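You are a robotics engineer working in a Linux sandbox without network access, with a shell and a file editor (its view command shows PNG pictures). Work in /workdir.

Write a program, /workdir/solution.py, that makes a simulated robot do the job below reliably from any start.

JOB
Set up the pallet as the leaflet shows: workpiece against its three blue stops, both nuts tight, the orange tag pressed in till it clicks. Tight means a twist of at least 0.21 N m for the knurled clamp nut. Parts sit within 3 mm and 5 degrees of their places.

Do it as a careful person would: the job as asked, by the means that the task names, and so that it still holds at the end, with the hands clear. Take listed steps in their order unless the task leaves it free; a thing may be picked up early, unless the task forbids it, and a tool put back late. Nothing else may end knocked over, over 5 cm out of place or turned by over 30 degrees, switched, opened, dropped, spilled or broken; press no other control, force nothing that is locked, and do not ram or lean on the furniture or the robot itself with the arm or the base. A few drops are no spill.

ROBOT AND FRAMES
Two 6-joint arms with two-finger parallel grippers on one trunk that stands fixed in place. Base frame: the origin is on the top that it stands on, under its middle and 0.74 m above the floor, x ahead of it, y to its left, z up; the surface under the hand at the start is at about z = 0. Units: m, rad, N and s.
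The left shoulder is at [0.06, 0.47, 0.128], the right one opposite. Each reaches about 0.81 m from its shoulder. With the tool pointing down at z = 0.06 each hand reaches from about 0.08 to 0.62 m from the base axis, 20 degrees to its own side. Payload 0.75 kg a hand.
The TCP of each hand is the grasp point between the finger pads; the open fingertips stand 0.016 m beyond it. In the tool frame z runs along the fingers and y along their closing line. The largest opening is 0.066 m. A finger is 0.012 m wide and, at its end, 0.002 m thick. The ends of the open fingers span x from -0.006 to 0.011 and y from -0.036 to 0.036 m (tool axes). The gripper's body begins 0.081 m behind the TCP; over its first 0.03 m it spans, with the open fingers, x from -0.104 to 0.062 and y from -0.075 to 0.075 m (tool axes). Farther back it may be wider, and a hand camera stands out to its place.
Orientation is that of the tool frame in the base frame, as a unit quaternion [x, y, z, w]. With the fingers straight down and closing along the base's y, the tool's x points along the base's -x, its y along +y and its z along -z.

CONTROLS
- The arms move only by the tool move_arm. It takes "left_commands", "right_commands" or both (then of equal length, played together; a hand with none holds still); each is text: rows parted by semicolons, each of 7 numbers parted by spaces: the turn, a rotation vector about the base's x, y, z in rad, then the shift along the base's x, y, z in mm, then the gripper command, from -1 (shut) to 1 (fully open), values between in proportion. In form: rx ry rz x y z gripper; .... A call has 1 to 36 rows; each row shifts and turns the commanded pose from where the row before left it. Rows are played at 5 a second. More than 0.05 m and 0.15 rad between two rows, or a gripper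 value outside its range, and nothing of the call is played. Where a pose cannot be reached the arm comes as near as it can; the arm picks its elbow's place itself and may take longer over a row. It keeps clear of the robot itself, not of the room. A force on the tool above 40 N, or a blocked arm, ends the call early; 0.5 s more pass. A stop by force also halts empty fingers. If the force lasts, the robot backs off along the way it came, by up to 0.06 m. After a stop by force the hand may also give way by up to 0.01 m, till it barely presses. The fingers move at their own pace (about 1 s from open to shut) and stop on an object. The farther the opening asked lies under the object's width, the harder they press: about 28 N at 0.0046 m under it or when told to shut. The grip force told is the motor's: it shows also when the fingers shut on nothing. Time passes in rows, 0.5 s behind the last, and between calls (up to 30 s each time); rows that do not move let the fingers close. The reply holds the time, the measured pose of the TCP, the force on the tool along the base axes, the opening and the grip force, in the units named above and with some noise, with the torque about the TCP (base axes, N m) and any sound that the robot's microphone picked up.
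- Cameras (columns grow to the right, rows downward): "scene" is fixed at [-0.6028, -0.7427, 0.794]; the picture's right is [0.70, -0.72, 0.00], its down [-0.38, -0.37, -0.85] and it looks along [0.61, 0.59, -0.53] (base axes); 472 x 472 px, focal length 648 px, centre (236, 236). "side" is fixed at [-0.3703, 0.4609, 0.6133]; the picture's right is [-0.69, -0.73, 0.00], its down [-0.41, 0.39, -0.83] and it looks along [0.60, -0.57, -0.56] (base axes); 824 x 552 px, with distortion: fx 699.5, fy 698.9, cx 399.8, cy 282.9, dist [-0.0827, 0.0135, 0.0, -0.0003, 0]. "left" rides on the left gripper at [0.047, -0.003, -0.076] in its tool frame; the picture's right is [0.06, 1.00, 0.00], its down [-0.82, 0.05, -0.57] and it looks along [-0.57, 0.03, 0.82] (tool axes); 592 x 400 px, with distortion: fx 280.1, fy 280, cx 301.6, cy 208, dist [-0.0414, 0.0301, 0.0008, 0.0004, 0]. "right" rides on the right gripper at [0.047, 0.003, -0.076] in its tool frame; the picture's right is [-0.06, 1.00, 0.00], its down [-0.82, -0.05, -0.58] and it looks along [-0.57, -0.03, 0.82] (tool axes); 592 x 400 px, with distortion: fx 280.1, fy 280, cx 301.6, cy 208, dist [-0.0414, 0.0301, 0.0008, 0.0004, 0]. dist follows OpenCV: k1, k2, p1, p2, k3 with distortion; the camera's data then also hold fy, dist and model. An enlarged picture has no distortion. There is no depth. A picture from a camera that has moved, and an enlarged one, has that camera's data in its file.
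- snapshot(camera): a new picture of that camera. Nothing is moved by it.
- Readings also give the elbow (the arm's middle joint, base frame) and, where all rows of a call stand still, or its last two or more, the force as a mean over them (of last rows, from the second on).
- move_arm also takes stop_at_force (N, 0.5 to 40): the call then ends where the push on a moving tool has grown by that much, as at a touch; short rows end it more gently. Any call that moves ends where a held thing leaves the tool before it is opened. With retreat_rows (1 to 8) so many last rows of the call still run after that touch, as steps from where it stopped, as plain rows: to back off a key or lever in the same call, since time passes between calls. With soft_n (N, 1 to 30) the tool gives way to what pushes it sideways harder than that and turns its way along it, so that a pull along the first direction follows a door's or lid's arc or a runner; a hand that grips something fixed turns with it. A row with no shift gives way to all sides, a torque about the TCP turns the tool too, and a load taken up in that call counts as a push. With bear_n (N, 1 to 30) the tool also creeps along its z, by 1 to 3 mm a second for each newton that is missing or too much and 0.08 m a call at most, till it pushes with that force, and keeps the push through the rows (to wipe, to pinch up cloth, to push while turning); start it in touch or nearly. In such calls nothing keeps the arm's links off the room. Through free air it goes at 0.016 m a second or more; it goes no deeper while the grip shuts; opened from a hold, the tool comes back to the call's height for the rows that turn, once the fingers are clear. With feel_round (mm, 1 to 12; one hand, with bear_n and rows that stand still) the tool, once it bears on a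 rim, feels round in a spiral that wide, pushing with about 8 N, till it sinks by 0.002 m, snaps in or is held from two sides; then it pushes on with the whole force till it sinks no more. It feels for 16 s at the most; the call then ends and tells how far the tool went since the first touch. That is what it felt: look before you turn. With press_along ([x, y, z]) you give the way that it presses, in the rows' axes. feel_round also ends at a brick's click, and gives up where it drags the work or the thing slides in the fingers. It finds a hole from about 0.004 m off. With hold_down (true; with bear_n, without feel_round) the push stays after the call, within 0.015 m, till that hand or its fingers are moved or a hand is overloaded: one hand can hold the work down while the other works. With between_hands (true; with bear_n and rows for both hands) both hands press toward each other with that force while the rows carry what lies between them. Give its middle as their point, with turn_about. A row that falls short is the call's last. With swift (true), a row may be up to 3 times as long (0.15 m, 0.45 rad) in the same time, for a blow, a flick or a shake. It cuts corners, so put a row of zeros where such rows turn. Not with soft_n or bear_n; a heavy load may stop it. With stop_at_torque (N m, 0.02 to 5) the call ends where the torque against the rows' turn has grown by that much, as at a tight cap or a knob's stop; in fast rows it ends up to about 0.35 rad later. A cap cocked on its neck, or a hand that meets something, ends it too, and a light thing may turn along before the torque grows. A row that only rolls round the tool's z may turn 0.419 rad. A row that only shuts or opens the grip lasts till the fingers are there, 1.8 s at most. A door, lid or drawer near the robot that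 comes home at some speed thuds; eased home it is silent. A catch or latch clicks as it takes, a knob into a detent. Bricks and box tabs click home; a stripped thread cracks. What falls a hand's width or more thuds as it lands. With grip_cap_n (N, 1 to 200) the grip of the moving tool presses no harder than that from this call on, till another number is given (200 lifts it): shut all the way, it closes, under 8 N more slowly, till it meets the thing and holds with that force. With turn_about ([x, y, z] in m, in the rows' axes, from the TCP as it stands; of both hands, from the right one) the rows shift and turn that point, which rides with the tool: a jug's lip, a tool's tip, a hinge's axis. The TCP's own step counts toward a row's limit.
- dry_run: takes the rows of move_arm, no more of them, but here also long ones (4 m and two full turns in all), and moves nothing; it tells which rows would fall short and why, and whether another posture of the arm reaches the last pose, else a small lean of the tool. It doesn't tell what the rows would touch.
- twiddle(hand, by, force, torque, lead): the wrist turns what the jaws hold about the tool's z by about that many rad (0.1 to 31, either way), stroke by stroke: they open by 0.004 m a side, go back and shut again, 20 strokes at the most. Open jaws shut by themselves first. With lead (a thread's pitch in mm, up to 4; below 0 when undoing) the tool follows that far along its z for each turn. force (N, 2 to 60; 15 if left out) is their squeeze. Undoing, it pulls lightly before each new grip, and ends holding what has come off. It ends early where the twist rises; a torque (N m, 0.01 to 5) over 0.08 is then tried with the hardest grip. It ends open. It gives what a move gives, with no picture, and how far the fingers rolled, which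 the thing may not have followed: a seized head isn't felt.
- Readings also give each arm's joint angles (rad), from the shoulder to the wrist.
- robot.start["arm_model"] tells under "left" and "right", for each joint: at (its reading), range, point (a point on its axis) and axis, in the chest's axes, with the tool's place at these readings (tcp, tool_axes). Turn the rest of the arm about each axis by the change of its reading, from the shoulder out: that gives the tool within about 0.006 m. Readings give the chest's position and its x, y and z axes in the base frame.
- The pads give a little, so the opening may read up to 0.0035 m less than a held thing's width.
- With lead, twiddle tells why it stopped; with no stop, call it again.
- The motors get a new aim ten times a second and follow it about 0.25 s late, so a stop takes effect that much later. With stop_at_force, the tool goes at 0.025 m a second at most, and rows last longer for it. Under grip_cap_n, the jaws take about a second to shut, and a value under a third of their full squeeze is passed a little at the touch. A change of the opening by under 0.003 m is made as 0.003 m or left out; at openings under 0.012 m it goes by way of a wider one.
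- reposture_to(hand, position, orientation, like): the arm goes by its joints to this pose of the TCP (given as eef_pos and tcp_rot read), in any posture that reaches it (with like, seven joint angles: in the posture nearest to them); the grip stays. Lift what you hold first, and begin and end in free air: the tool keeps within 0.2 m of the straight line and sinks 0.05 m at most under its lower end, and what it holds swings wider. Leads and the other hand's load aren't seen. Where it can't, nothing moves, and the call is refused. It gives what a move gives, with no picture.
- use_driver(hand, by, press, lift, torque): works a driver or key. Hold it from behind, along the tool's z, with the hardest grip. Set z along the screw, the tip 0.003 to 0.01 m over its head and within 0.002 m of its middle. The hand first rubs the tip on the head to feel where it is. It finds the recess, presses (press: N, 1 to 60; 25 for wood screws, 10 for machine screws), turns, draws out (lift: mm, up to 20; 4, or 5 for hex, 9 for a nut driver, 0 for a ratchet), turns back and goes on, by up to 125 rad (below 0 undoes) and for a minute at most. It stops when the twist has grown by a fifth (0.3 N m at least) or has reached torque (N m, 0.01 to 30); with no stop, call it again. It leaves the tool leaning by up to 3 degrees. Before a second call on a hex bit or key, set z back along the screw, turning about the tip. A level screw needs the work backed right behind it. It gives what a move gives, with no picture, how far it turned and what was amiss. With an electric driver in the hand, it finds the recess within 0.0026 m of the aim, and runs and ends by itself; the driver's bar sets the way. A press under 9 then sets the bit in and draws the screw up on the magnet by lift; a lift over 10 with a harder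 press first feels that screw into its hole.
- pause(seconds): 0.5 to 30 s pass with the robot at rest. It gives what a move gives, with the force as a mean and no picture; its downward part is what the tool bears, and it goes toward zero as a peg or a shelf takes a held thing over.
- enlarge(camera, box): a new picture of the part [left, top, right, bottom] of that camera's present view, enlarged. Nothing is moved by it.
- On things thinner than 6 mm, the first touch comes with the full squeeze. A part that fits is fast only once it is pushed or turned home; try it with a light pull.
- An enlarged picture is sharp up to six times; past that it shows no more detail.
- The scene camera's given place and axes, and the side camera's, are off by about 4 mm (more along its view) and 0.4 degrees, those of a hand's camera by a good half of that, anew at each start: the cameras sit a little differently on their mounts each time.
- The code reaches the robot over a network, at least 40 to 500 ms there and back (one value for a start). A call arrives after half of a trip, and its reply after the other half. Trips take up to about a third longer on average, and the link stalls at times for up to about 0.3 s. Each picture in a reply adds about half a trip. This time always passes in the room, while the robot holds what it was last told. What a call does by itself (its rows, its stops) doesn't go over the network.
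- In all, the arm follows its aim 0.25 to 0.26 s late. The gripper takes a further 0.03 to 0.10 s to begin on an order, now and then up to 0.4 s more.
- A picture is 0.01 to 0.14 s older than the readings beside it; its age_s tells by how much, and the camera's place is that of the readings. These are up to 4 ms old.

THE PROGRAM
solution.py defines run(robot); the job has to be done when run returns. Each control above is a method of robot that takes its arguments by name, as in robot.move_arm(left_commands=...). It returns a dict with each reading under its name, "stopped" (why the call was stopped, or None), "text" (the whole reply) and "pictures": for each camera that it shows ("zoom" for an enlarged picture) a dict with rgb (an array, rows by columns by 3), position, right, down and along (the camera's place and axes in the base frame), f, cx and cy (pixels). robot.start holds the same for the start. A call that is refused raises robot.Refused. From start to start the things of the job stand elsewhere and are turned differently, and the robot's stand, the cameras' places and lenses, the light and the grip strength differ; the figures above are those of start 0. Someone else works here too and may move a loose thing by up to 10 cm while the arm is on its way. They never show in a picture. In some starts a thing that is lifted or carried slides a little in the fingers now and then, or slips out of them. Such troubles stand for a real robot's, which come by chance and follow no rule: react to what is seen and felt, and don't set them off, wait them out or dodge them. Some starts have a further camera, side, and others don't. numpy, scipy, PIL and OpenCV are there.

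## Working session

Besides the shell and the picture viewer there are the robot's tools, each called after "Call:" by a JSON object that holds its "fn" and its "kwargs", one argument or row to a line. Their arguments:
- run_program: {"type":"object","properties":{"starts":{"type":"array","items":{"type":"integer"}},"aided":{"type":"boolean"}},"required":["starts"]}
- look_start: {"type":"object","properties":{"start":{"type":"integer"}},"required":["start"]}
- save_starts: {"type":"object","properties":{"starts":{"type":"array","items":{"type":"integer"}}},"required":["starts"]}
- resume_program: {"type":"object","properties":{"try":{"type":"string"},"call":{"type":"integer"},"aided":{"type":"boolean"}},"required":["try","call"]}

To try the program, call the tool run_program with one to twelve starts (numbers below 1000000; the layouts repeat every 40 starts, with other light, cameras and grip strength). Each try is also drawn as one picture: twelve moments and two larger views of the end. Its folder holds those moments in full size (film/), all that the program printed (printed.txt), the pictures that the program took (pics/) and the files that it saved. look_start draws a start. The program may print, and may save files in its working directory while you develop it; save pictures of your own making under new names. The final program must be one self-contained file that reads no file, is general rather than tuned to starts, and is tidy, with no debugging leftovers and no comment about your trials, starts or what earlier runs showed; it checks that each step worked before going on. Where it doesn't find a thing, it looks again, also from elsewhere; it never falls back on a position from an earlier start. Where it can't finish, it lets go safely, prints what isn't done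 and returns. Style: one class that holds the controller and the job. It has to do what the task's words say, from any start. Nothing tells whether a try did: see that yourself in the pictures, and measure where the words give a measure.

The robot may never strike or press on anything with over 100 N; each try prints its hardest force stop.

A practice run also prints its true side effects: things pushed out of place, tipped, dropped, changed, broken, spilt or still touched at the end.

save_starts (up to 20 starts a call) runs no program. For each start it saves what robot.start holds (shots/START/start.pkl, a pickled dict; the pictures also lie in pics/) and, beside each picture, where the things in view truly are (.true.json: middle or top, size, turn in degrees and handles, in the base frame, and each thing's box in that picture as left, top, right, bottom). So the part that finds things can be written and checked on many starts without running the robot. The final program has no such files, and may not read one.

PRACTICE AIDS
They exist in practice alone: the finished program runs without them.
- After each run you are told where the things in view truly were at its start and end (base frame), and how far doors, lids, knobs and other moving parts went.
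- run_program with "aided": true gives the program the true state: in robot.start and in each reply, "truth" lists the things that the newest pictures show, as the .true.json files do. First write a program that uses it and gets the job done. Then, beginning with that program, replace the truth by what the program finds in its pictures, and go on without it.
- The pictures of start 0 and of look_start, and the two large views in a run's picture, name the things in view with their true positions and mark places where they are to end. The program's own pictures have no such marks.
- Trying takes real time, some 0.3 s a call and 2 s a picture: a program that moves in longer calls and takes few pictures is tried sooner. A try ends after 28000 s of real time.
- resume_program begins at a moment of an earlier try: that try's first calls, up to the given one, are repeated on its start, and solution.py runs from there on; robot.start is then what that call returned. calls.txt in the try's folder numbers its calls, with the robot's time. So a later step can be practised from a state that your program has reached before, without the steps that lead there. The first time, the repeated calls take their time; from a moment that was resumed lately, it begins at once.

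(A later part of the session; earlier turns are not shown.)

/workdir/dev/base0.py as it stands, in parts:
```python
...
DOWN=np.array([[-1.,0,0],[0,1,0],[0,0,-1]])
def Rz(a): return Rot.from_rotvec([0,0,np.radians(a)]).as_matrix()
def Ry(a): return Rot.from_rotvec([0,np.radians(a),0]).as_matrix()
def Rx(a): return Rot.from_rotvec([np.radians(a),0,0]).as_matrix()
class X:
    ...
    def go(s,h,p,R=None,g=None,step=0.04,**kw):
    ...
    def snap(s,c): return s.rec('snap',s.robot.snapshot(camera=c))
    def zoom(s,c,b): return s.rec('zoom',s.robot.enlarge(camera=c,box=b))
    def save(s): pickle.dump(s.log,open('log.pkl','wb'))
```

Call:
{"fn": "run_program", "kwargs": {
  "starts": [0],
  "aided": true
}}

```text
start 0: the program ran to its end; ended at 10 s after 18 calls; force stops 0; side effects: none; picture: runs/005_start0/film.png
truly, at the start (base frame, m): grid pallet middle [0.188, -0.051, 0.047], turned 0.0 degrees; rest pad middle [0.28, 0.134, 0.013], turned 37.0 degrees; rest pad middle [0.072, 0.181, 0.013], turned 180.0 degrees; rest pad middle [0.106, 0.129, 0.022], turned -90.0 degrees; stop pin middle [0.28, 0.241, 0.022], turned 133.0 degrees; stop pin middle [0.197, 0.098, 0.022], turned 7.0 degrees; stop pin middle [0.073, 0.129, 0.022], turned -91.0 degrees; heel post middle [0.244, 0.221, 0.038], turned -90.0 degrees; heel post middle [0.244, 0.175, 0.038], turned -90.0 degrees; datum ball middle [0.152, 0.221, 0.031], turned -90.0 degrees; datum ball middle [0.152, 0.175, 0.031], turned -90.0 degrees; aluminium workpiece middle [0.228, -0.285, 0.025], turned -126.0 degrees; strap clamp middle [0.135, -0.217, 0.019], turned -99.0 degrees; thick washer middle [0.072, -0.175, 0.023], turned -99.0 degrees; strap clamp middle [0.129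, -0.257, 0.019], turned -99.0 degrees; thick washer middle [0.056, -0.277, 0.023], turned -99.0 degrees
truly, at the end (base frame, m): grid pallet middle [0.188, -0.051, 0.047], turned 0.0 degrees; rest pad middle [0.28, 0.134, 0.013], turned 37.0 degrees; rest pad middle [0.072, 0.181, 0.013], turned 180.0 degrees; rest pad middle [0.106, 0.129, 0.022], turned -90.0 degrees; stop pin middle [0.28, 0.241, 0.022], turned 133.0 degrees; stop pin middle [0.197, 0.098, 0.022], turned 7.0 degrees; stop pin middle [0.073, 0.129, 0.022], turned -91.0 degrees; heel post middle [0.244, 0.221, 0.038], turned -90.0 degrees; heel post middle [0.244, 0.175, 0.038], turned -90.0 degrees; datum ball middle [0.152, 0.221, 0.031], turned -90.0 degrees; datum ball middle [0.152, 0.175, 0.031], turned -90.0 degrees; aluminium workpiece middle [0.228, -0.285, 0.025], turned -126.0 degrees; strap clamp middle [0.135, -0.217, 0.019], turned -99.0 degrees; thick washer middle [0.072, -0.175, 0.023], turned -99.0 degrees; strap clamp middle [0.129, -0.257, 0.019], turned -99.0 degrees; thick washer middle [0.056, -0.277, 0.023], turned -99.0 degrees
/workdir/runs/005_start0 ['grid pallet', 'rest pad', 'rest pad', 'rest pad', 'stop pin', 'stop pin', 'stop pin', 'heel post', 'heel post', 'datum ball', 'datum ball', 'aluminium workpiece', 'strap clamp', 'thick washer', 'strap clamp', 'thick washer']
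right cmd [ 220. -300.  250.] err [0.2 3.2 3.5] [ 0.3 -0.3  0.2] F [0.8, 0.5, 1.2] None [] t 1.6
clock: 1.6
left_eef_pos: [0.3336, 0.12, 0.2204]
left_tcp_rot: [0.002, 1.0, 0.003, -0.002]
left_ft_force: [0.9, -0.8, -0.2]
left_ft_torque: [0.02, 0.02, 0.01]
left_finger_gap: 0.066
left_grip_force: 0.1
left_joint angles: [0.908, 0.304, 0.0, 1.187, 0.0, 1.658, 0.902]
left_elbow: [0.1499, 0.354, 0.3959]
right_eef_pos: [0.2202, -0.2968, 0.2535]
right_tcp_rot: [-0.002, 1.0, 0.003, 0.003]
right_ft_force: [0.8, 0.5, 1.2]
right_ft_torque: [0.07, -0.02, 0.0]
right_finger_gap: 0.066
right_grip_force: 0.0
right_joint angles: [0.824, -0.41, 0.0, 1.892, 0.002, 1.649, 0.82]
right_elbow: [0.016, -0.5179, 0.4269]
right joints allow a turn about the tool's z of: [2.094, -3.84]
chest position: [0.0002, -0.0, 0.128]
chest axes: [[1.0, 0.0, 0.0], [0.0, 1.0, 0.0], [0.0, 0.0, 1.0]]
dict_keys(['stopped', 'text', 'clock', 'left_eef_pos', 'left_tcp_rot', 'left_ft_force', 'left_ft_torque', 'left_finger_gap', 'left_grip_force', 'left_joint angles', 'left_elbow', 'right_eef_pos', 'right_tcp_rot', 'right_ft_force', 'right_ft_torque', 'right_finger_gap', 'right_grip_force', 'right_joint angles', 'right_elbow', "right joints allow a turn about the tool's z of", 'chest position', 'chest axes', 'truth', 'pictures'])
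left cmd [270.   0. 260.] err [ 4.   9.1 -3.7] [ 0.2 -0.1 -0.2] F [-1.3, 2.7, -1.0] None [] t 3.1
left cmd [270.   0. 260.] err [ 4.   3.6 -8.9] [ 0.4  0.2 -0.5] F [0.6, -4.8, 1.2] None [] t 4.3
left cmd [200. 300. 250.] err [ 23. -69. -10.] [ 1.4 -4.4 -0.5] F [-1.7, 1.5, -1.5] stopped in row 8 (left hand): the arm was blocked (upper arm on something outside); the commanded pose is now the measured one [] t 8.3
```

View /workdir/runs/005_start0/film.png

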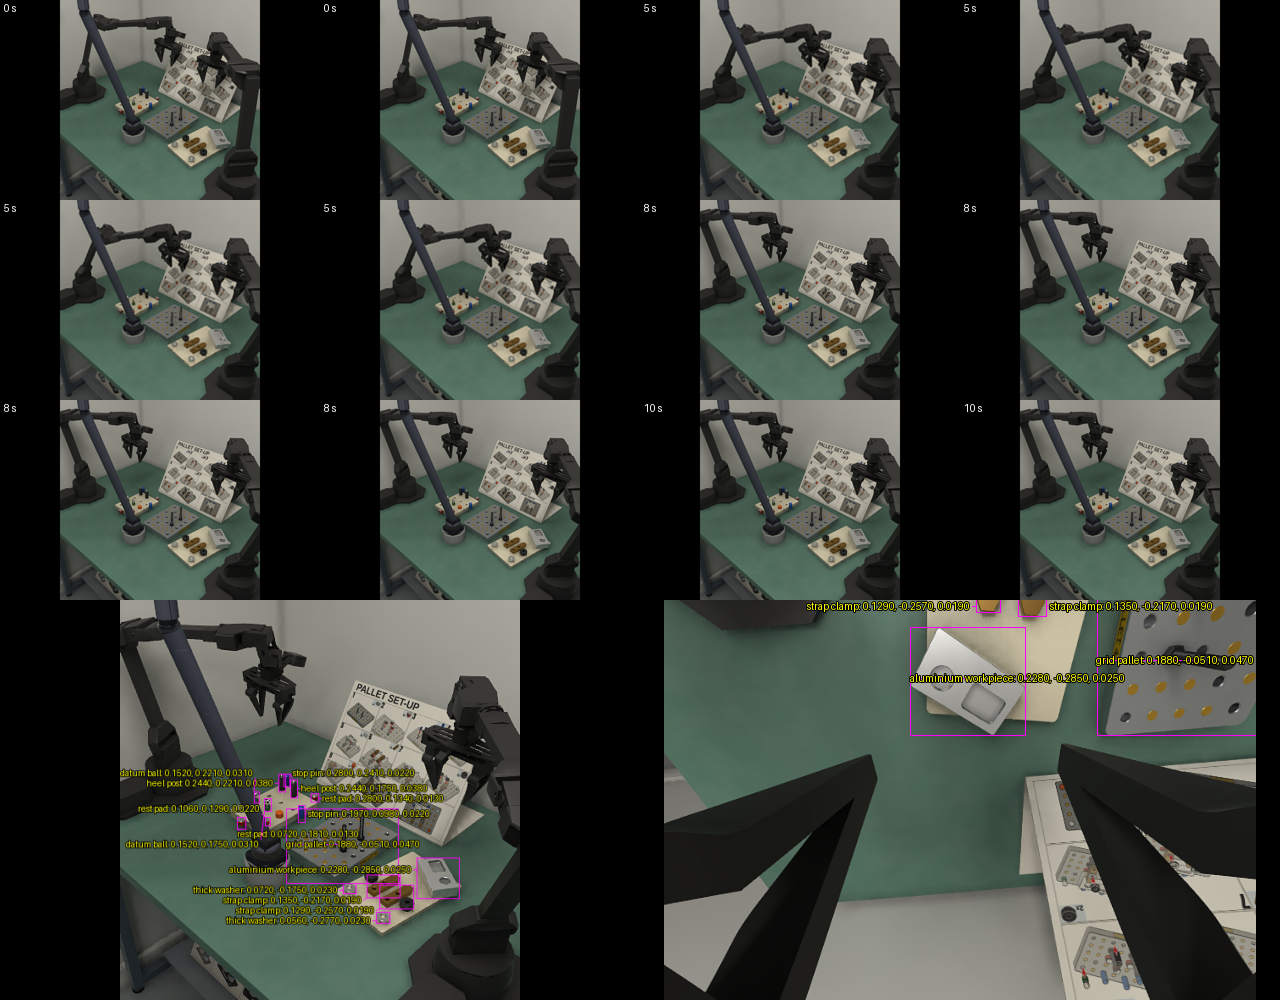

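```bash
cd /workdir; ls runs/005_start0/pics | grep png | tr '\n' ' '; python3 -c "
import pickle
L=pickle.load(open('runs/005_start0/log.pkl','rb'))
print(L[9][1]['text'])
print(L[4][1].keys(), L[5][1].keys(), L[5][1]['text'])
"
```

```text
000_left.png 000_right.png 000_scene.png 000_side.png 004_left.png 005_zoom.png 006_zoom.png 007_zoom.png 008_zoom.png 011_scene.png 012_side.png 013_zoom.png 014_zoom.png 015_zoom.png 016_zoom.png 017_zoom.png 018_zoom.png 019_zoom.png taken
dict_keys(['stopped', 'text', '2.89 times; it has an f, cx and cy of its own', 'truth', 'pictures']) dict_keys(['stopped', 'text', '2.89 times; it has an f, cx and cy of its own', 'truth', 'pictures']) 2.89 times; it has an f, cx and cy of its own
```

```bash
cd /workdir; python3 -c "
import pickle
L=pickle.load(open('runs/005_start0/log.pkl','rb'))
for t,r in L:
    if t=='go' and r['stopped']: print(r['text'])
print(L[3][1].keys())
"; python3 -c "
import cv2,numpy as np
a=[cv2.imread(f'runs/005_start0/pics/0{i}_zoom.png') for i in (13,14,15,17)]
print([x.shape for x in a])
cv2.imwrite('pics/t.png',np.vstack([np.hstack(a[:2]),np.hstack(a[2:])]))
"
```

```text
clock: 8.3
left_eef_pos: [0.223, 0.231, 0.24]
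left_tcp_rot: [0.004, 0.999, 0.012, 0.038]
left_ft_force: [-1.7, 1.5, -1.5]
left_ft_torque: [0.02, 0.02, 0.03]
left_finger_gap: 0.066
left_grip_force: 0.1
left_joint angles: [1.026, -0.244, 0.0, 1.796, -0.077, 1.571, 1.016]
left_elbow: [0.0521, 0.4832, 0.4341]
right_eef_pos: [0.2187, -0.2987, 0.2532]
right_tcp_rot: [-0.002, 1.0, 0.003, 0.003]
right_ft_force: [0.6, -0.7, -0.4]
right_ft_torque: [0.05, 0.02, 0.01]
right_finger_gap: 0.066
right_grip_force: 0.0
right_joint angles: [0.824, -0.415, 0.0, 1.897, 0.0, 1.653, 0.819]
right_elbow: [0.0152, -0.519, 0.427]
left joints allow a turn about the tool's z of: [4.014, -1.92]
the left upper arm leant on something, up to 48 N
chest position: [0.0002, -0.0, 0.128]
chest axes: [[1.0, 0.0, 0.0], [0.0, 1.0, 0.0], [0.0, 0.0, 1.0]]
hardest press of base, trunk or arm so far: 46 N
stops so far: 1
stopped in row 8 (left hand): the arm was blocked (upper arm on something outside); the commanded pose is now the measured one
dict_keys(['stopped', 'text', 'taken', 'truth', 'pictures'])
[(549, 824, 3), (549, 824, 3), (549, 824, 3), (549, 824, 3)]
```

View /workdir/pics/t.png

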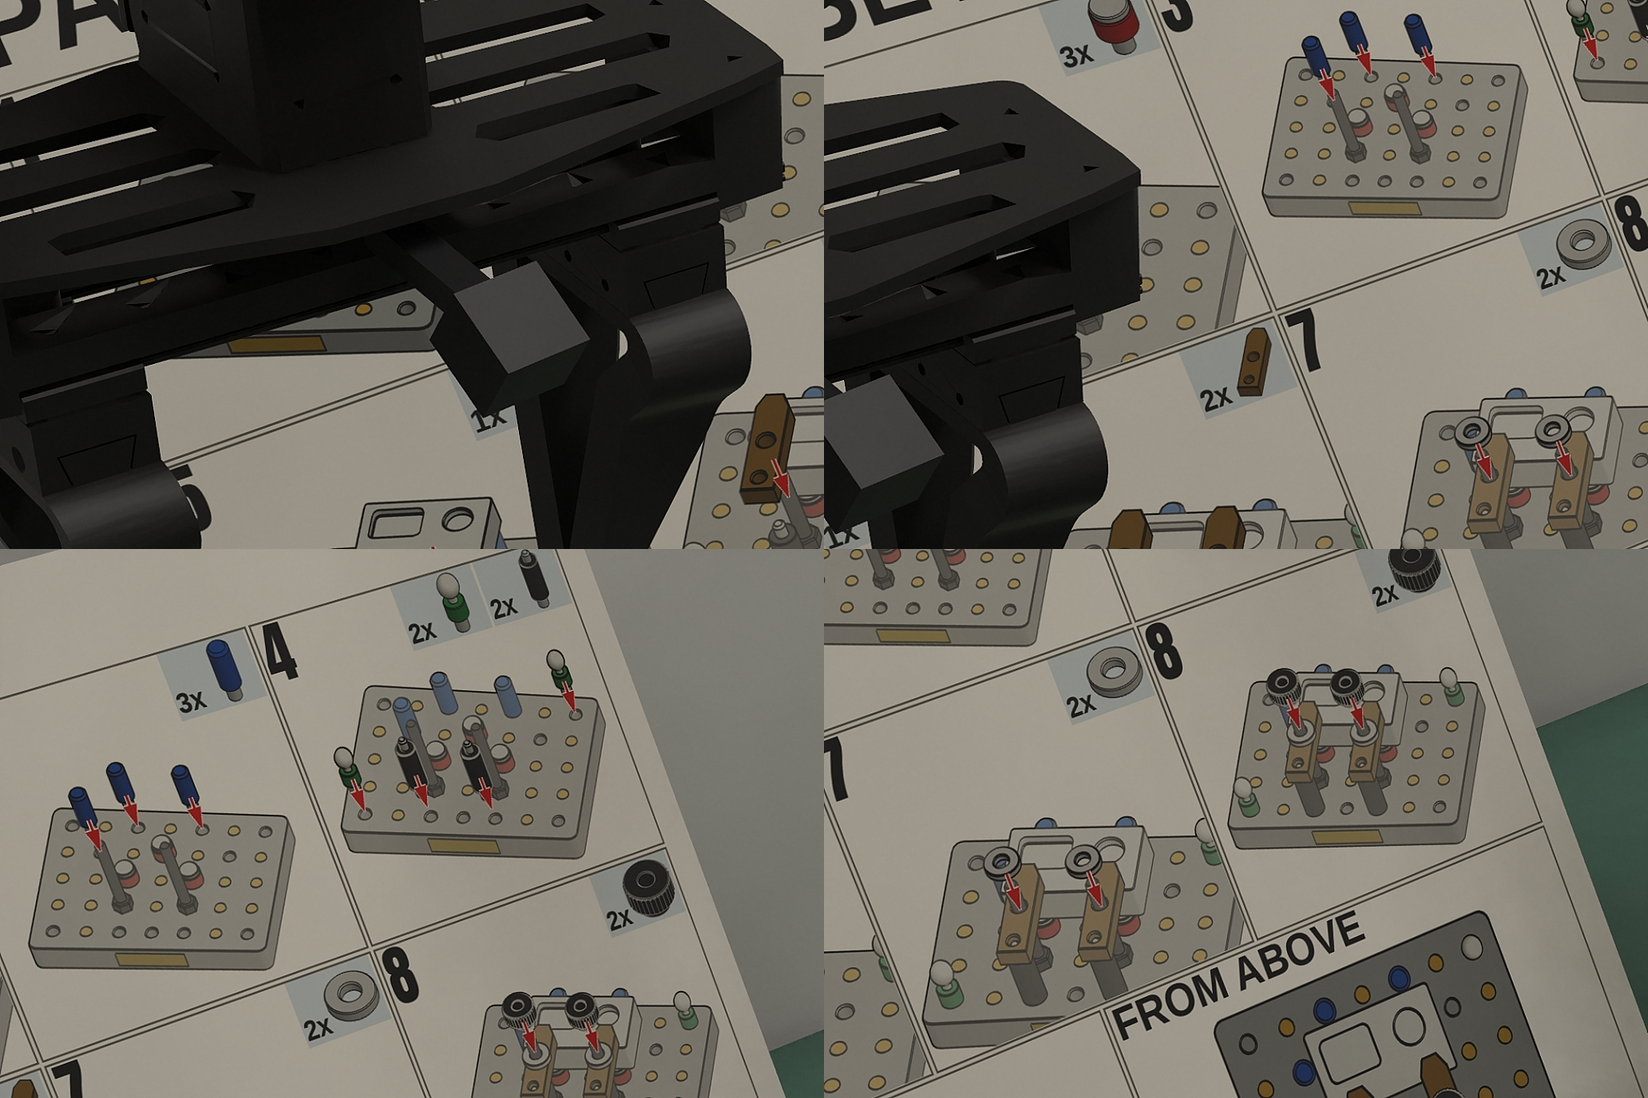

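View /workdir/runs/005_start0/pics/012_side.png

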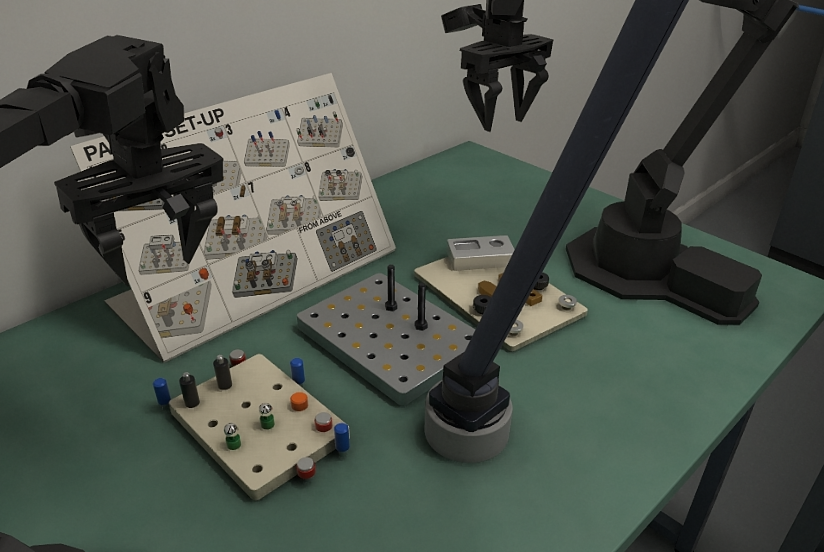

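```bash
cd /workdir; python3 -c "
import cv2,numpy as np
ims=[cv2.resize(cv2.imread(f'shots/{s}/pics/000_side.png'),(549,368),interpolation=cv2.INTER_AREA) for s in (3,5,7,8,10,11,15,28,39)]
cv2.imwrite('pics/t.png',np.vstack([np.hstack(ims[i:i+3]) for i in (0,3,6)]))
"
```

```text
(no output)
```

View /workdir/pics/t.png

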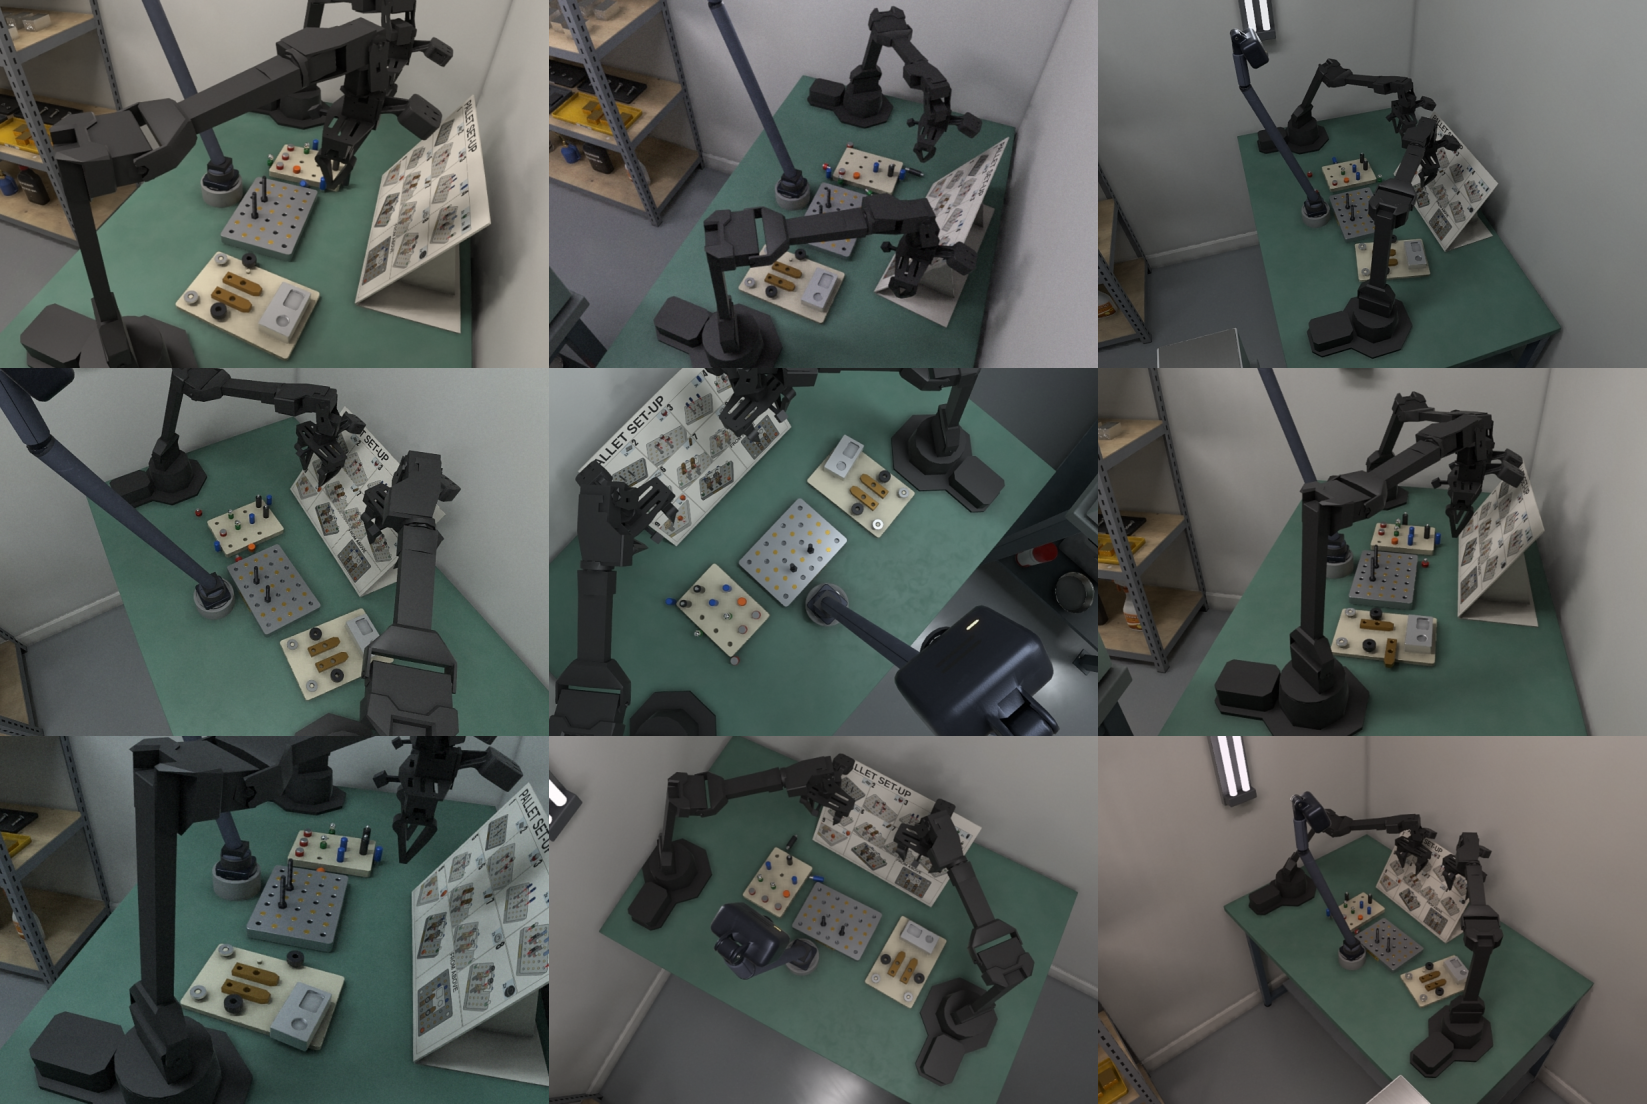

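```bash
cd /workdir
cat > dev/kin.py <<'EOF'
import numpy as np
from scipy.spatial.transform import Rotation as Rot
def rx(a): c,s=np.cos(a),np.sin(a); return np.array([[1,0,0],[0,c,-s],[0,s,c]])
def ry(a): c,s=np.cos(a),np.sin(a); return np.array([[c,0,s],[0,1,0],[-s,0,c]])
def rz(a): c,s=np.cos(a),np.sin(a); return np.array([[c,-s,0],[s,c,0],[0,0,1]])
L1=np.hypot(0.3,0.05955); A1=np.arctan2(0.05955,0.3); L2=0.3; L3=0.1998
def fk(h,q):
    m=-1 if h=='left' else 1
    sh=np.array([0.06,-m*0.47,0.128])
    R=rz(m*q[0])@ry(q[1]); el=sh+R@[0.05955,0,0.3]
    R=R@ry(q[2]); wr=el+R@[0,0,L2]
    R=R@rz(m*q[3])@ry(q[4])@rz(m*q[5])
    return wr+R@[0,0,L3],R
def ik(h,p,R):
    m=-1 if h=='left' else 1
    sh=np.array([0.06,-m*0.47,0.128])
    w=p-R[:,2]*L3-sh
    az=np.arctan2(w[1],w[0]); r=np.hypot(w[0],w[1]); d=np.hypot(r,w[2])
    if d>=L1+L2: return None
    a=np.arccos((L1*L1+d*d-L2*L2)/(2*L1*d)); b=np.arccos((L1*L1+L2*L2-d*d)/(2*L1*L2))
    q2=np.arctan2(r,w[2])-a-A1; q3=np.pi-b+A1
    W=(rz(az)@ry(q2+q3)).T@R
    q5=np.arccos(np.clip(W[2,2],-1,1)); q4=np.arctan2(W[1,2],W[0,2]); q6=np.arctan2(W[2,1],-W[2,0])
    return np.array([m*az,q2,q3,m*q4,q5,m*q6])
def q6(r,h): return np.delete(np.array(r[h+'_joint angles']),2)
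EOF
python3 -c "
import sys; sys.path.insert(0,'dev')
from kin import *
import pickle
np.set_printoptions(precision=4,suppress=True)
for s in range(4):
  st=pickle.load(open(f'shots/{s}/start.pkl','rb'))
  for h in('left','right'):
    m=st['arm_model'][h]; q=np.delete(m['at'],2); p,R=fk(h,q)
    print(p-st[h+'_eef_pos'],p-[0,0,.128]-m['tcp'],Rot.from_matrix(R@Rot.from_quat(st[h+'_tcp_rot']).as_matrix().T).as_rotvec(), ik(h,p,R)-q)
    c=st['pictures'][h]; Rc=np.array([c['right'],c['down'],c['along']]).T
    print('   cam',R.T@(c['position']-p),(R.T@Rc).T.ravel())
print(repr(c['position']),repr(c['right']))
"
```

```text
[-0.0002  0.0002 -0.0001] [-0.0001 -0.     -0.    ] [ 0.0001  0.0004 -0.0005] [ 0. -0.  0.  0.  0. -0.]
   cam [ 0.0468 -0.0038 -0.0756] [ 0.0621  0.9981  0.0005 -0.8164  0.051  -0.5752 -0.5741  0.0354  0.818 ]
[-0.0001  0.0002 -0.0001] [-0.0001 -0.0001 -0.0001] [-0.0001 -0.0001 -0.0005] [ 0. -0. -0. -0.  0.  0.]
   cam [ 0.0483  0.0023 -0.0747] [-0.0592  0.9983  0.0007 -0.8166 -0.0481 -0.5752 -0.5742 -0.0346  0.818 ]
[ 0.      0.     -0.0002] [-0.0001  0.     -0.    ] [0.0001 0.0001 0.0008] [-0.  0. -0. -0.  0.  0.]
   cam [ 0.0461 -0.0026 -0.0757] [ 0.0609  0.9981 -0.0011 -0.8162  0.0491 -0.5757 -0.5744  0.036   0.8177]
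[-0.0001  0.     -0.    ] [-0.0001  0.     -0.0001] [-0.0009 -0.0002  0.0004] [ 0.  0. -0. -0. -0.  0.]
   cam [ 0.0461  0.0021 -0.0748] [-0.0608  0.9981 -0.0012 -0.816  -0.0504 -0.5758 -0.5749 -0.0339  0.8175]
[-0.0002  0.0002 -0.0002] [-0.0001  0.     -0.0001] [0.0008 0.0012 0.0008] [ 0.  0. -0.  0.  0.  0.]
   cam [ 0.0469 -0.0023 -0.0756] [ 0.0593  0.9982 -0.0009 -0.8169  0.048  -0.5747 -0.5737  0.0348  0.8184]
[-0.0003  0.0001  0.    ] [-0.0001  0.     -0.0001] [0.0005 0.0011 0.0014] [ 0.  0. -0.  0.  0.  0.]
   cam [ 0.0463  0.0034 -0.0748] [-0.0619  0.9981 -0.0008 -0.817  -0.051  -0.5744 -0.5733 -0.0349  0.8185]
[-0.0001  0.0003 -0.0001] [ 0.     -0.     -0.0001] [-0.0006  0.0015  0.0001] [-0.  0. -0. -0.  0.  0.]
   cam [ 0.0475 -0.0029 -0.0756] [ 0.0599  0.9982 -0.0006 -0.8156  0.0486 -0.5766 -0.5755  0.035   0.8171]
[-0.0001  0.0002  0.0001] [-0.0001 -0.     -0.0001] [0.001  0.0018 0.0004] [ 0.  0.  0.  0. -0. -0.]
   cam [ 0.0473  0.0038 -0.0748] [-0.0609  0.9982 -0.0005 -0.8155 -0.0501 -0.5767 -0.5756 -0.0347  0.817 ]
array([ 0.2608, -0.1714,  0.3556]) array([ 0.0564,  0.9983, -0.0153])
```

```bash
cd /workdir; cat dev/kin.py dev/base0.py > solution.py; cat >> solution.py <<'EOF'
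import time
def run(robot):
    x=X(robot); t0=time.time()
    def look(h,p,R,z=()):
        x.go(h,p,R); x.go(h,p,R); x.snap(h)
        for b in z: x.zoom(h,b)
    x.go('left',[0.27,0.2,0.2],DOWN)
    x.go('right',[0.24,-0.2,0.22],DOWN)
    look('right',[0.15,-0.04,0.2],Ry(10)@DOWN)
    look('right',[0.15,-0.04,0.14],Ry(10)@DOWN,([150,0,450,200],))
    look('right',[0.15,-0.09,0.14],Rz(90)@DOWN)
    look('right',[0.15,-0.09,0.14],Rz(45)@DOWN)
    look('right',[0.16,-0.04,0.14],Ry(25)@DOWN)
    look('right',[0.16,-0.12,0.12],DOWN)
    look('right',[0.16,-0.04,0.14],Rz(-45)@Ry(10)@DOWN)
    look('right',[0.16,-0.04,0.14],Rz(-90)@Ry(10)@DOWN)
    look('right',[0.13,-0.25,0.1],Ry(15)@DOWN,([150,0,450,200],))
    look('right',[0.24,-0.29,0.1],Ry(15)@DOWN,([150,0,450,200],))
    x.go('right',[0.24,-0.29,0.2],DOWN)
    print('t',time.time()-t0)
    x.go('left',[0.2,0.1,0.2],DOWN)
    look('left',[0.15,-0.0,0.18],Ry(10)@DOWN)
    look('left',[0.15,-0.0,0.14],Ry(10)@DOWN)
    look('left',[0.15,0.02,0.14],Rz(-90)@DOWN)
    look('left',[0.15,0.02,0.14],Rz(-45)@DOWN)
    look('left',[0.16,-0.04,0.14],Rx(-20)@Rz(-90)@DOWN)
    look('left',[0.16,-0.04,0.14],Rz(45)@Ry(10)@DOWN)
    look('left',[0.16,0.08,0.12],DOWN)
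    look('left',[0.2,0.15,0.12],Ry(20)@DOWN,([150,0,450,200],))
    print('t',time.time()-t0)
    x.save()
EOF
```

```text
(no output)
```

Call:
{"fn": "run_program", "kwargs": {
  "starts": [1,2]
}}

```text
start 1: the program ran to its end; ended at 60 s after 62 calls; force stops 0; side effects: none; picture: runs/006_start1/film.png
truly, at the start (base frame, m): grid pallet middle [0.145, -0.04, 0.047], turned -90.0 degrees; rest pad middle [0.14, 0.254, 0.013], turned 175.0 degrees; rest pad middle [0.106, 0.175, 0.022], turned -90.0 degrees; rest pad middle [0.106, 0.129, 0.022], turned -90.0 degrees; stop pin middle [0.278, 0.215, 0.022], turned 4.0 degrees; stop pin middle [0.203, 0.097, 0.022], turned 154.0 degrees; stop pin middle [0.198, 0.129, 0.031], turned -90.0 degrees; heel post middle [0.237, 0.287, 0.009], turned -179.0 degrees; heel post middle [0.244, 0.175, 0.038], turned -90.0 degrees; datum ball middle [0.152, 0.221, 0.031], turned -90.0 degrees; datum ball middle [0.152, 0.175, 0.031], turned -90.0 degrees; aluminium workpiece middle [0.246, -0.303, 0.025], turned -104.0 degrees; strap clamp middle [0.155, -0.26, 0.019], turned -104.0 degrees; thick washer middle [0.096, -0.212, 0.023], turned -104.0 degrees; strap clamp middle [0.146, -0.298, 0.019], turned -104.0 degrees; thick washer middle [0.071, -0.313, 0.023], turned -104.0 degrees
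truly, at the end (base frame, m): grid pallet middle [0.145, -0.04, 0.047], turned -90.0 degrees; rest pad middle [0.14, 0.254, 0.013], turned 175.0 degrees; rest pad middle [0.106, 0.175, 0.022], turned -90.0 degrees; rest pad middle [0.106, 0.129, 0.022], turned -90.0 degrees; stop pin middle [0.278, 0.215, 0.022], turned 4.0 degrees; stop pin middle [0.203, 0.097, 0.022], turned 154.0 degrees; stop pin middle [0.198, 0.129, 0.031], turned -90.0 degrees; heel post middle [0.237, 0.287, 0.009], turned -179.0 degrees; heel post middle [0.244, 0.175, 0.038], turned -90.0 degrees; datum ball middle [0.152, 0.221, 0.031], turned -90.0 degrees; datum ball middle [0.152, 0.175, 0.031], turned -90.0 degrees; aluminium workpiece middle [0.246, -0.303, 0.025], turned -104.0 degrees; strap clamp middle [0.155, -0.26, 0.019], turned -104.0 degrees; thick washer middle [0.096, -0.212, 0.023], turned -104.0 degrees; strap clamp middle [0.146, -0.298, 0.019], turned -104.0 degrees; thick washer middle [0.071, -0.313, 0.023], turned -104.0 degrees
[160. -40. 140.] err [-2.5 -5.4 -1.8] [-1.6 -1.1  0.5] F [-0.1, -3.1, -1.0] None [] t 23.1
right cmd [160. -40. 140.] err [ 1.4 -2.  -6.2] [-2.8 -0.1  0.1] F [0.5, 2.5, 0.6] None [] t 25.1
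right cmd [160. -40. 140.] err [ 1.3 -2.1 -6.2] [-2.7 -0.2 -0. ] F [0.8, 3.3, 0.3] None [] t 25.9
right cmd [ 130. -250.  100.] err [-2.6 -0.7  4.2] [-0.2 -0.4 -0.3] F [0.8, 2.4, 0.5] None [] t 29.1
right cmd [ 130. -250.  100.] err [-2.5 -1.2  3.9] [-0.1 -0.3 -0.2] F [0.9, 1.3, -0.7] None [] t 30.0
right cmd [ 240. -290.  100.] err [-7.  -1.9  3.1] [ 0.2 -0.1 -0.5] F [-1.8, -2.0, -0.4] None [] t 31.5
right cmd [ 240. -290.  100.] err [-6.5 -1.8  3.1] [ 0.2 -0.1 -0.4] F [-1.2, -0.7, 0.2] None [] t 32.4
right cmd [ 240. -290.  200.] err [-3.5 -2.2 -2.3] [-0.3  0.3  0. ] F [-0.6, -1.4, 0.0] None [] t 34.0
t 53.138373613357544
left cmd [200. 100. 200.] err [-2.1  3.5  1. ] [ 0.3 -0.3 -0.2] F [-0.6, 2.3, -1.3] None [] t 35.4
left cmd [150.  -0. 180.] err [1.3 3.5 0.9] [ 0.3 -0.8  0.3] F [-0.9, 2.8, -0.8] None [] t 36.6
left cmd [150.  -0. 180.] err [0.9 2.6 1.3] [ 0.1 -0.7  0.3] F [0.4, 3.6, -1.3] None [] t 37.5
left cmd [150.  -0. 140.] err [1.5 0.5 7.5] [-0.5 -0.9  1.1] F [0.3, -0.6, 0.5] None [] t 38.5
left cmd [150.  -0. 140.] err [1.3 0.7 5.6] [-0.5 -0.9  1.1] F [-0.1, -0.3, 0.4] None [] t 39.3
left cmd [150.  20. 140.] err [ 2.2  1.7 -4.9] [1.1 1.8 1. ] F [1.4, -3.8, 0.8] None [] t 42.5
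left cmd [150.  20. 140.] err [ 2.1  1.9 -4.8] [1.1 1.8 1. ] F [0.3, -3.4, 0.4] None [] t 43.4
left cmd [150.  20. 140.] err [ 1.7  1.9 -3.7] [ 0.3  0.6 -0.2] F [1.4, -3.5, -0.2] None [] t 45.4
left cmd [150.  20. 140.] err [ 1.5  2.1 -3.9] [ 0.4  0.6 -0. ] F [0.9, -2.7, -0.3] None [] t 46.2
left cmd [160. -40. 140.] err [-2.8  1.4 -3.4] [ 0.9  1.1 -0.2] F [0.9, -2.3, 0.3] None [] t 48.5
left cmd [160. -40. 140.] err [-2.9  1.2 -3.4] [ 0.8  1.1 -0.3] F [-0.3, -1.1, 0.2] None [] t 49.3
left cmd [160. -40. 140.] err [-3.1  3.7  0.6] [ 1.2 -1.4 -0.3] F [-0.7, 3.5, -0.8] None [] t 53.7
left cmd [160. -40. 140.] err [-3.4  3.5  0.9] [ 1.4 -1.2 -0.2] F [-1.2, 2.9, -0.8] None [] t 54.7
left cmd [160.  80. 120.] err [-3.  -0.8 -0.5] [ 0.3 -0.3  0.3] F [0.2, -3.5, -0.2] None [] t 56.8
left cmd [160.  80. 120.] err [-3.  -0.6 -0.5] [ 0.3 -0.5  0.1] F [0.4, -2.4, -0.4] None [] t 57.7
left cmd [200. 150. 120.] err [ 0.4 -0.2  1.5] [ 0.3 -0.7  0.8] F [2.0, -2.0, -0.6] None [] t 59.1
left cmd [200. 150. 120.] err [-1.1  0.   1.5] [ 0.3 -0.4  0.8] F [0.5, -2.2, -0.3] None [] t 59.9
t 94.4883816242218

start 2: the program ran to its end; ended at 63 s after 62 calls; force stops 0; side effects: none; picture: runs/006_start2/film.png
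truly, at the start (base frame, m): grid pallet middle [0.145, -0.04, 0.047], turned -90.0 degrees; rest pad middle [0.122, 0.253, 0.013], turned -2.0 degrees; rest pad middle [0.106, 0.175, 0.022], turned -90.0 degrees; rest pad middle [0.106, 0.129, 0.022], turned -90.0 degrees; stop pin middle [0.198, 0.221, 0.031], turned -90.0 degrees; stop pin middle [0.245, 0.072, 0.008], turned -180.0 degrees; stop pin middle [0.198, 0.129, 0.031], turned -90.0 degrees; heel post middle [0.31, 0.226, 0.009], turned -91.0 degrees; heel post middle [0.244, 0.175, 0.038], turned -90.0 degrees; datum ball middle [0.152, 0.221, 0.031], turned -90.0 degrees; datum ball middle [0.152, 0.175, 0.031], turned -90.0 degrees; aluminium workpiece middle [0.266, -0.267, 0.025], turned -97.0 degrees; strap clamp middle [0.17, -0.235, 0.019], turned -97.0 degrees; thick washer middle [0.106, -0.195, 0.023], turned -97.0 degrees; strap clamp middle [0.196, -0.323, 0.019], turned -1.0 degrees; thick washer middle [0.093, -0.299, 0.023], turned -97.0 degrees
truly, at the end (base frame, m): grid pallet middle [0.145, -0.04, 0.047], turned -90.0 degrees; rest pad middle [0.122, 0.253, 0.013], turned -2.0 degrees; rest pad middle [0.106, 0.175, 0.022], turned -90.0 degrees; rest pad middle [0.106, 0.129, 0.022], turned -90.0 degrees; stop pin middle [0.198, 0.221, 0.031], turned -90.0 degrees; stop pin middle [0.245, 0.072, 0.008], turned -180.0 degrees; stop pin middle [0.198, 0.129, 0.031], turned -90.0 degrees; heel post middle [0.31, 0.226, 0.009], turned -91.0 degrees; heel post middle [0.244, 0.175, 0.038], turned -90.0 degrees; datum ball middle [0.152, 0.221, 0.031], turned -90.0 degrees; datum ball middle [0.152, 0.175, 0.031], turned -90.0 degrees; aluminium workpiece middle [0.266, -0.267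, 0.025], turned -97.0 degrees; strap clamp middle [0.17, -0.235, 0.019], turned -97.0 degrees; thick washer middle [0.106, -0.195, 0.023], turned -97.0 degrees; strap clamp middle [0.196, -0.323, 0.019], turned -1.0 degrees; thick washer middle [0.093, -0.299, 0.023], turned -97.0 degrees
40. 140.] err [-4.6 -6.7 -1.9] [-1.  -1.   0.7] F [-0.6, -3.0, 0.3] None [] t 23.7
right cmd [160. -40. 140.] err [-0.1 -2.9 -6.5] [-2.5 -0.4  0.1] F [0.5, 1.6, 0.1] None [] t 25.8
right cmd [160. -40. 140.] err [-0.1 -2.8 -6.5] [-2.5 -0.4  0. ] F [0.2, 2.2, -0.2] None [] t 26.7
right cmd [ 130. -250.  100.] err [-1.5 -2.1  2.8] [ 0.1 -0.2 -0.7] F [1.1, 1.7, 0.4] None [] t 30.0
right cmd [ 130. -250.  100.] err [-1.6 -3.1  2.7] [ 0.2 -0.2 -0.6] F [0.7, 1.4, -0.6] None [] t 30.9
right cmd [ 240. -290.  100.] err [-6.7 -1.9  1.8] [ 0.1  0.1 -0.4] F [-1.3, -2.3, -0.5] None [] t 32.6
right cmd [ 240. -290.  100.] err [-6.2 -1.8  1.8] [ 0.1  0.1 -0.2] F [-1.0, 0.1, 0.0] None [] t 33.5
right cmd [ 240. -290.  200.] err [-3.1 -4.1  0.3] [-0.1  0.8 -0.1] F [-0.9, -1.1, -1.1] None [] t 35.2
t 54.24856877326965
left cmd [200. 100. 200.] err [-0.2  2.6  3.3] [ 0.1 -0.5 -0.2] F [-1.2, 2.1, -2.1] None [] t 36.7
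left cmd [150.  -0. 180.] err [0.  4.7 1.5] [ 0.5 -0.9  0.1] F [0.0, 3.1, -0.9] None [] t 37.9
left cmd [150.  -0. 180.] err [-0.6  3.7  1.9] [ 0.4 -0.7  0.1] F [-0.9, 4.0, -1.4] None [] t 38.8
left cmd [150.  -0. 140.] err [-0.6  1.9  8.2] [-0.1 -0.8  0.5] F [0.2, 0.1, 0.3] None [] t 39.9
left cmd [150.  -0. 140.] err [-0.3  1.7  6.4] [-0.1 -0.8  0.5] F [-0.6, -0.5, 0.9] None [] t 40.8
left cmd [150.  20. 140.] err [ 0.9  1.2 -5.8] [1.3 1.5 0.6] F [1.8, -3.0, 0.5] None [] t 44.1
left cmd [150.  20. 140.] err [ 0.9  1.2 -5.7] [1.3 1.5 0.6] F [1.1, -2.5, 0.5] None [] t 45.0
left cmd [150.  20. 140.] err [ 1.6  1.5 -5.6] [ 0.6  0.8 -0.3] F [-0.9, -3.2, -0.3] None [] t 47.1
left cmd [150.  20. 140.] err [ 1.6  1.5 -5.5] [ 0.6  0.8 -0.2] F [1.1, -2.7, -0.6] None [] t 47.9
left cmd [160. -40. 140.] err [-1.5  1.5 -4. ] [ 1.1  1.3 -0.3] F [0.8, -1.9, 0.2] None [] t 50.4
left cmd [160. -40. 140.] err [-1.1  1.  -4.4] [ 1.   1.3 -0.3] F [0.3, -2.5, 0.2] None [] t 51.2
left cmd [160. -40. 140.] err [-1.7  3.3 -0.7] [ 1.4 -1.2 -0.4] F [-1.0, 3.4, -0.3] None [] t 55.7
left cmd [160. -40. 140.] err [-1.7  3.2 -0.6] [ 1.3 -1.3 -0.1] F [-0.8, 3.6, 1.0] None [] t 56.6
left cmd [160.  80. 120.] err [-3.5  0.9 -2.4] [ 0.6 -0.2  0.5] F [0.3, -2.3, -0.6] None [] t 58.8
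left cmd [160.  80. 120.] err [-3.3  1.5 -2.8] [ 0.7 -0.2  0.2] F [-0.5, -2.2, 0.7] None [] t 59.6
left cmd [200. 150. 120.] err [ 0.  -0.7  1.4] [ 0.5 -0.7  0.7] F [0.5, -1.8, -0.2] None [] t 61.1
left cmd [200. 150. 120.] err [-0.8 -0.6  1.5] [ 0.3 -0.4  0.6] F [0.2, -1.8, -0.5] None [] t 62.0
t 95.67786908149719
```

```bash
ls /workdir/runs
```

```text
002_start1
004_start0
005_start0
006_start1
006_start2
```

```bash
cd /workdir; ls runs/006_start1/pics | grep png | tr '\n' ' '; python3 -c "
import cv2,numpy as np,glob
f=sorted(glob.glob('runs/006_start1/pics/*.png'))[4:]
z=[x for x in f if 'zoom' in x]; n=[x for x in f if 'zoom' not in x]
a=[cv2.imread(x) for x in z]; print([x.shape for x in a])
a=[cv2.resize(x,(592,395)) for x in a]
b=[cv2.resize(cv2.imread(n[i]),(592,395)) for i in (0,1,2,8,17)]
ims=a+b
cv2.imwrite('pics/t.png',np.vstack([np.hstack(ims[i:i+3]) for i in (0,3,6)]))
"
```

```text
000_left.png 000_right.png 000_scene.png 000_side.png 006_right.png 009_right.png 010_zoom.png 014_right.png 017_right.png 021_right.png 024_right.png 028_right.png 031_right.png 035_right.png 036_zoom.png 039_right.png 040_zoom.png 046_left.png 049_left.png 053_left.png 056_left.png 060_left.png 064_left.png 067_left.png 071_left.png 072_zoom.png [(399, 592, 3), (399, 592, 3), (399, 592, 3), (399, 592, 3)]
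```

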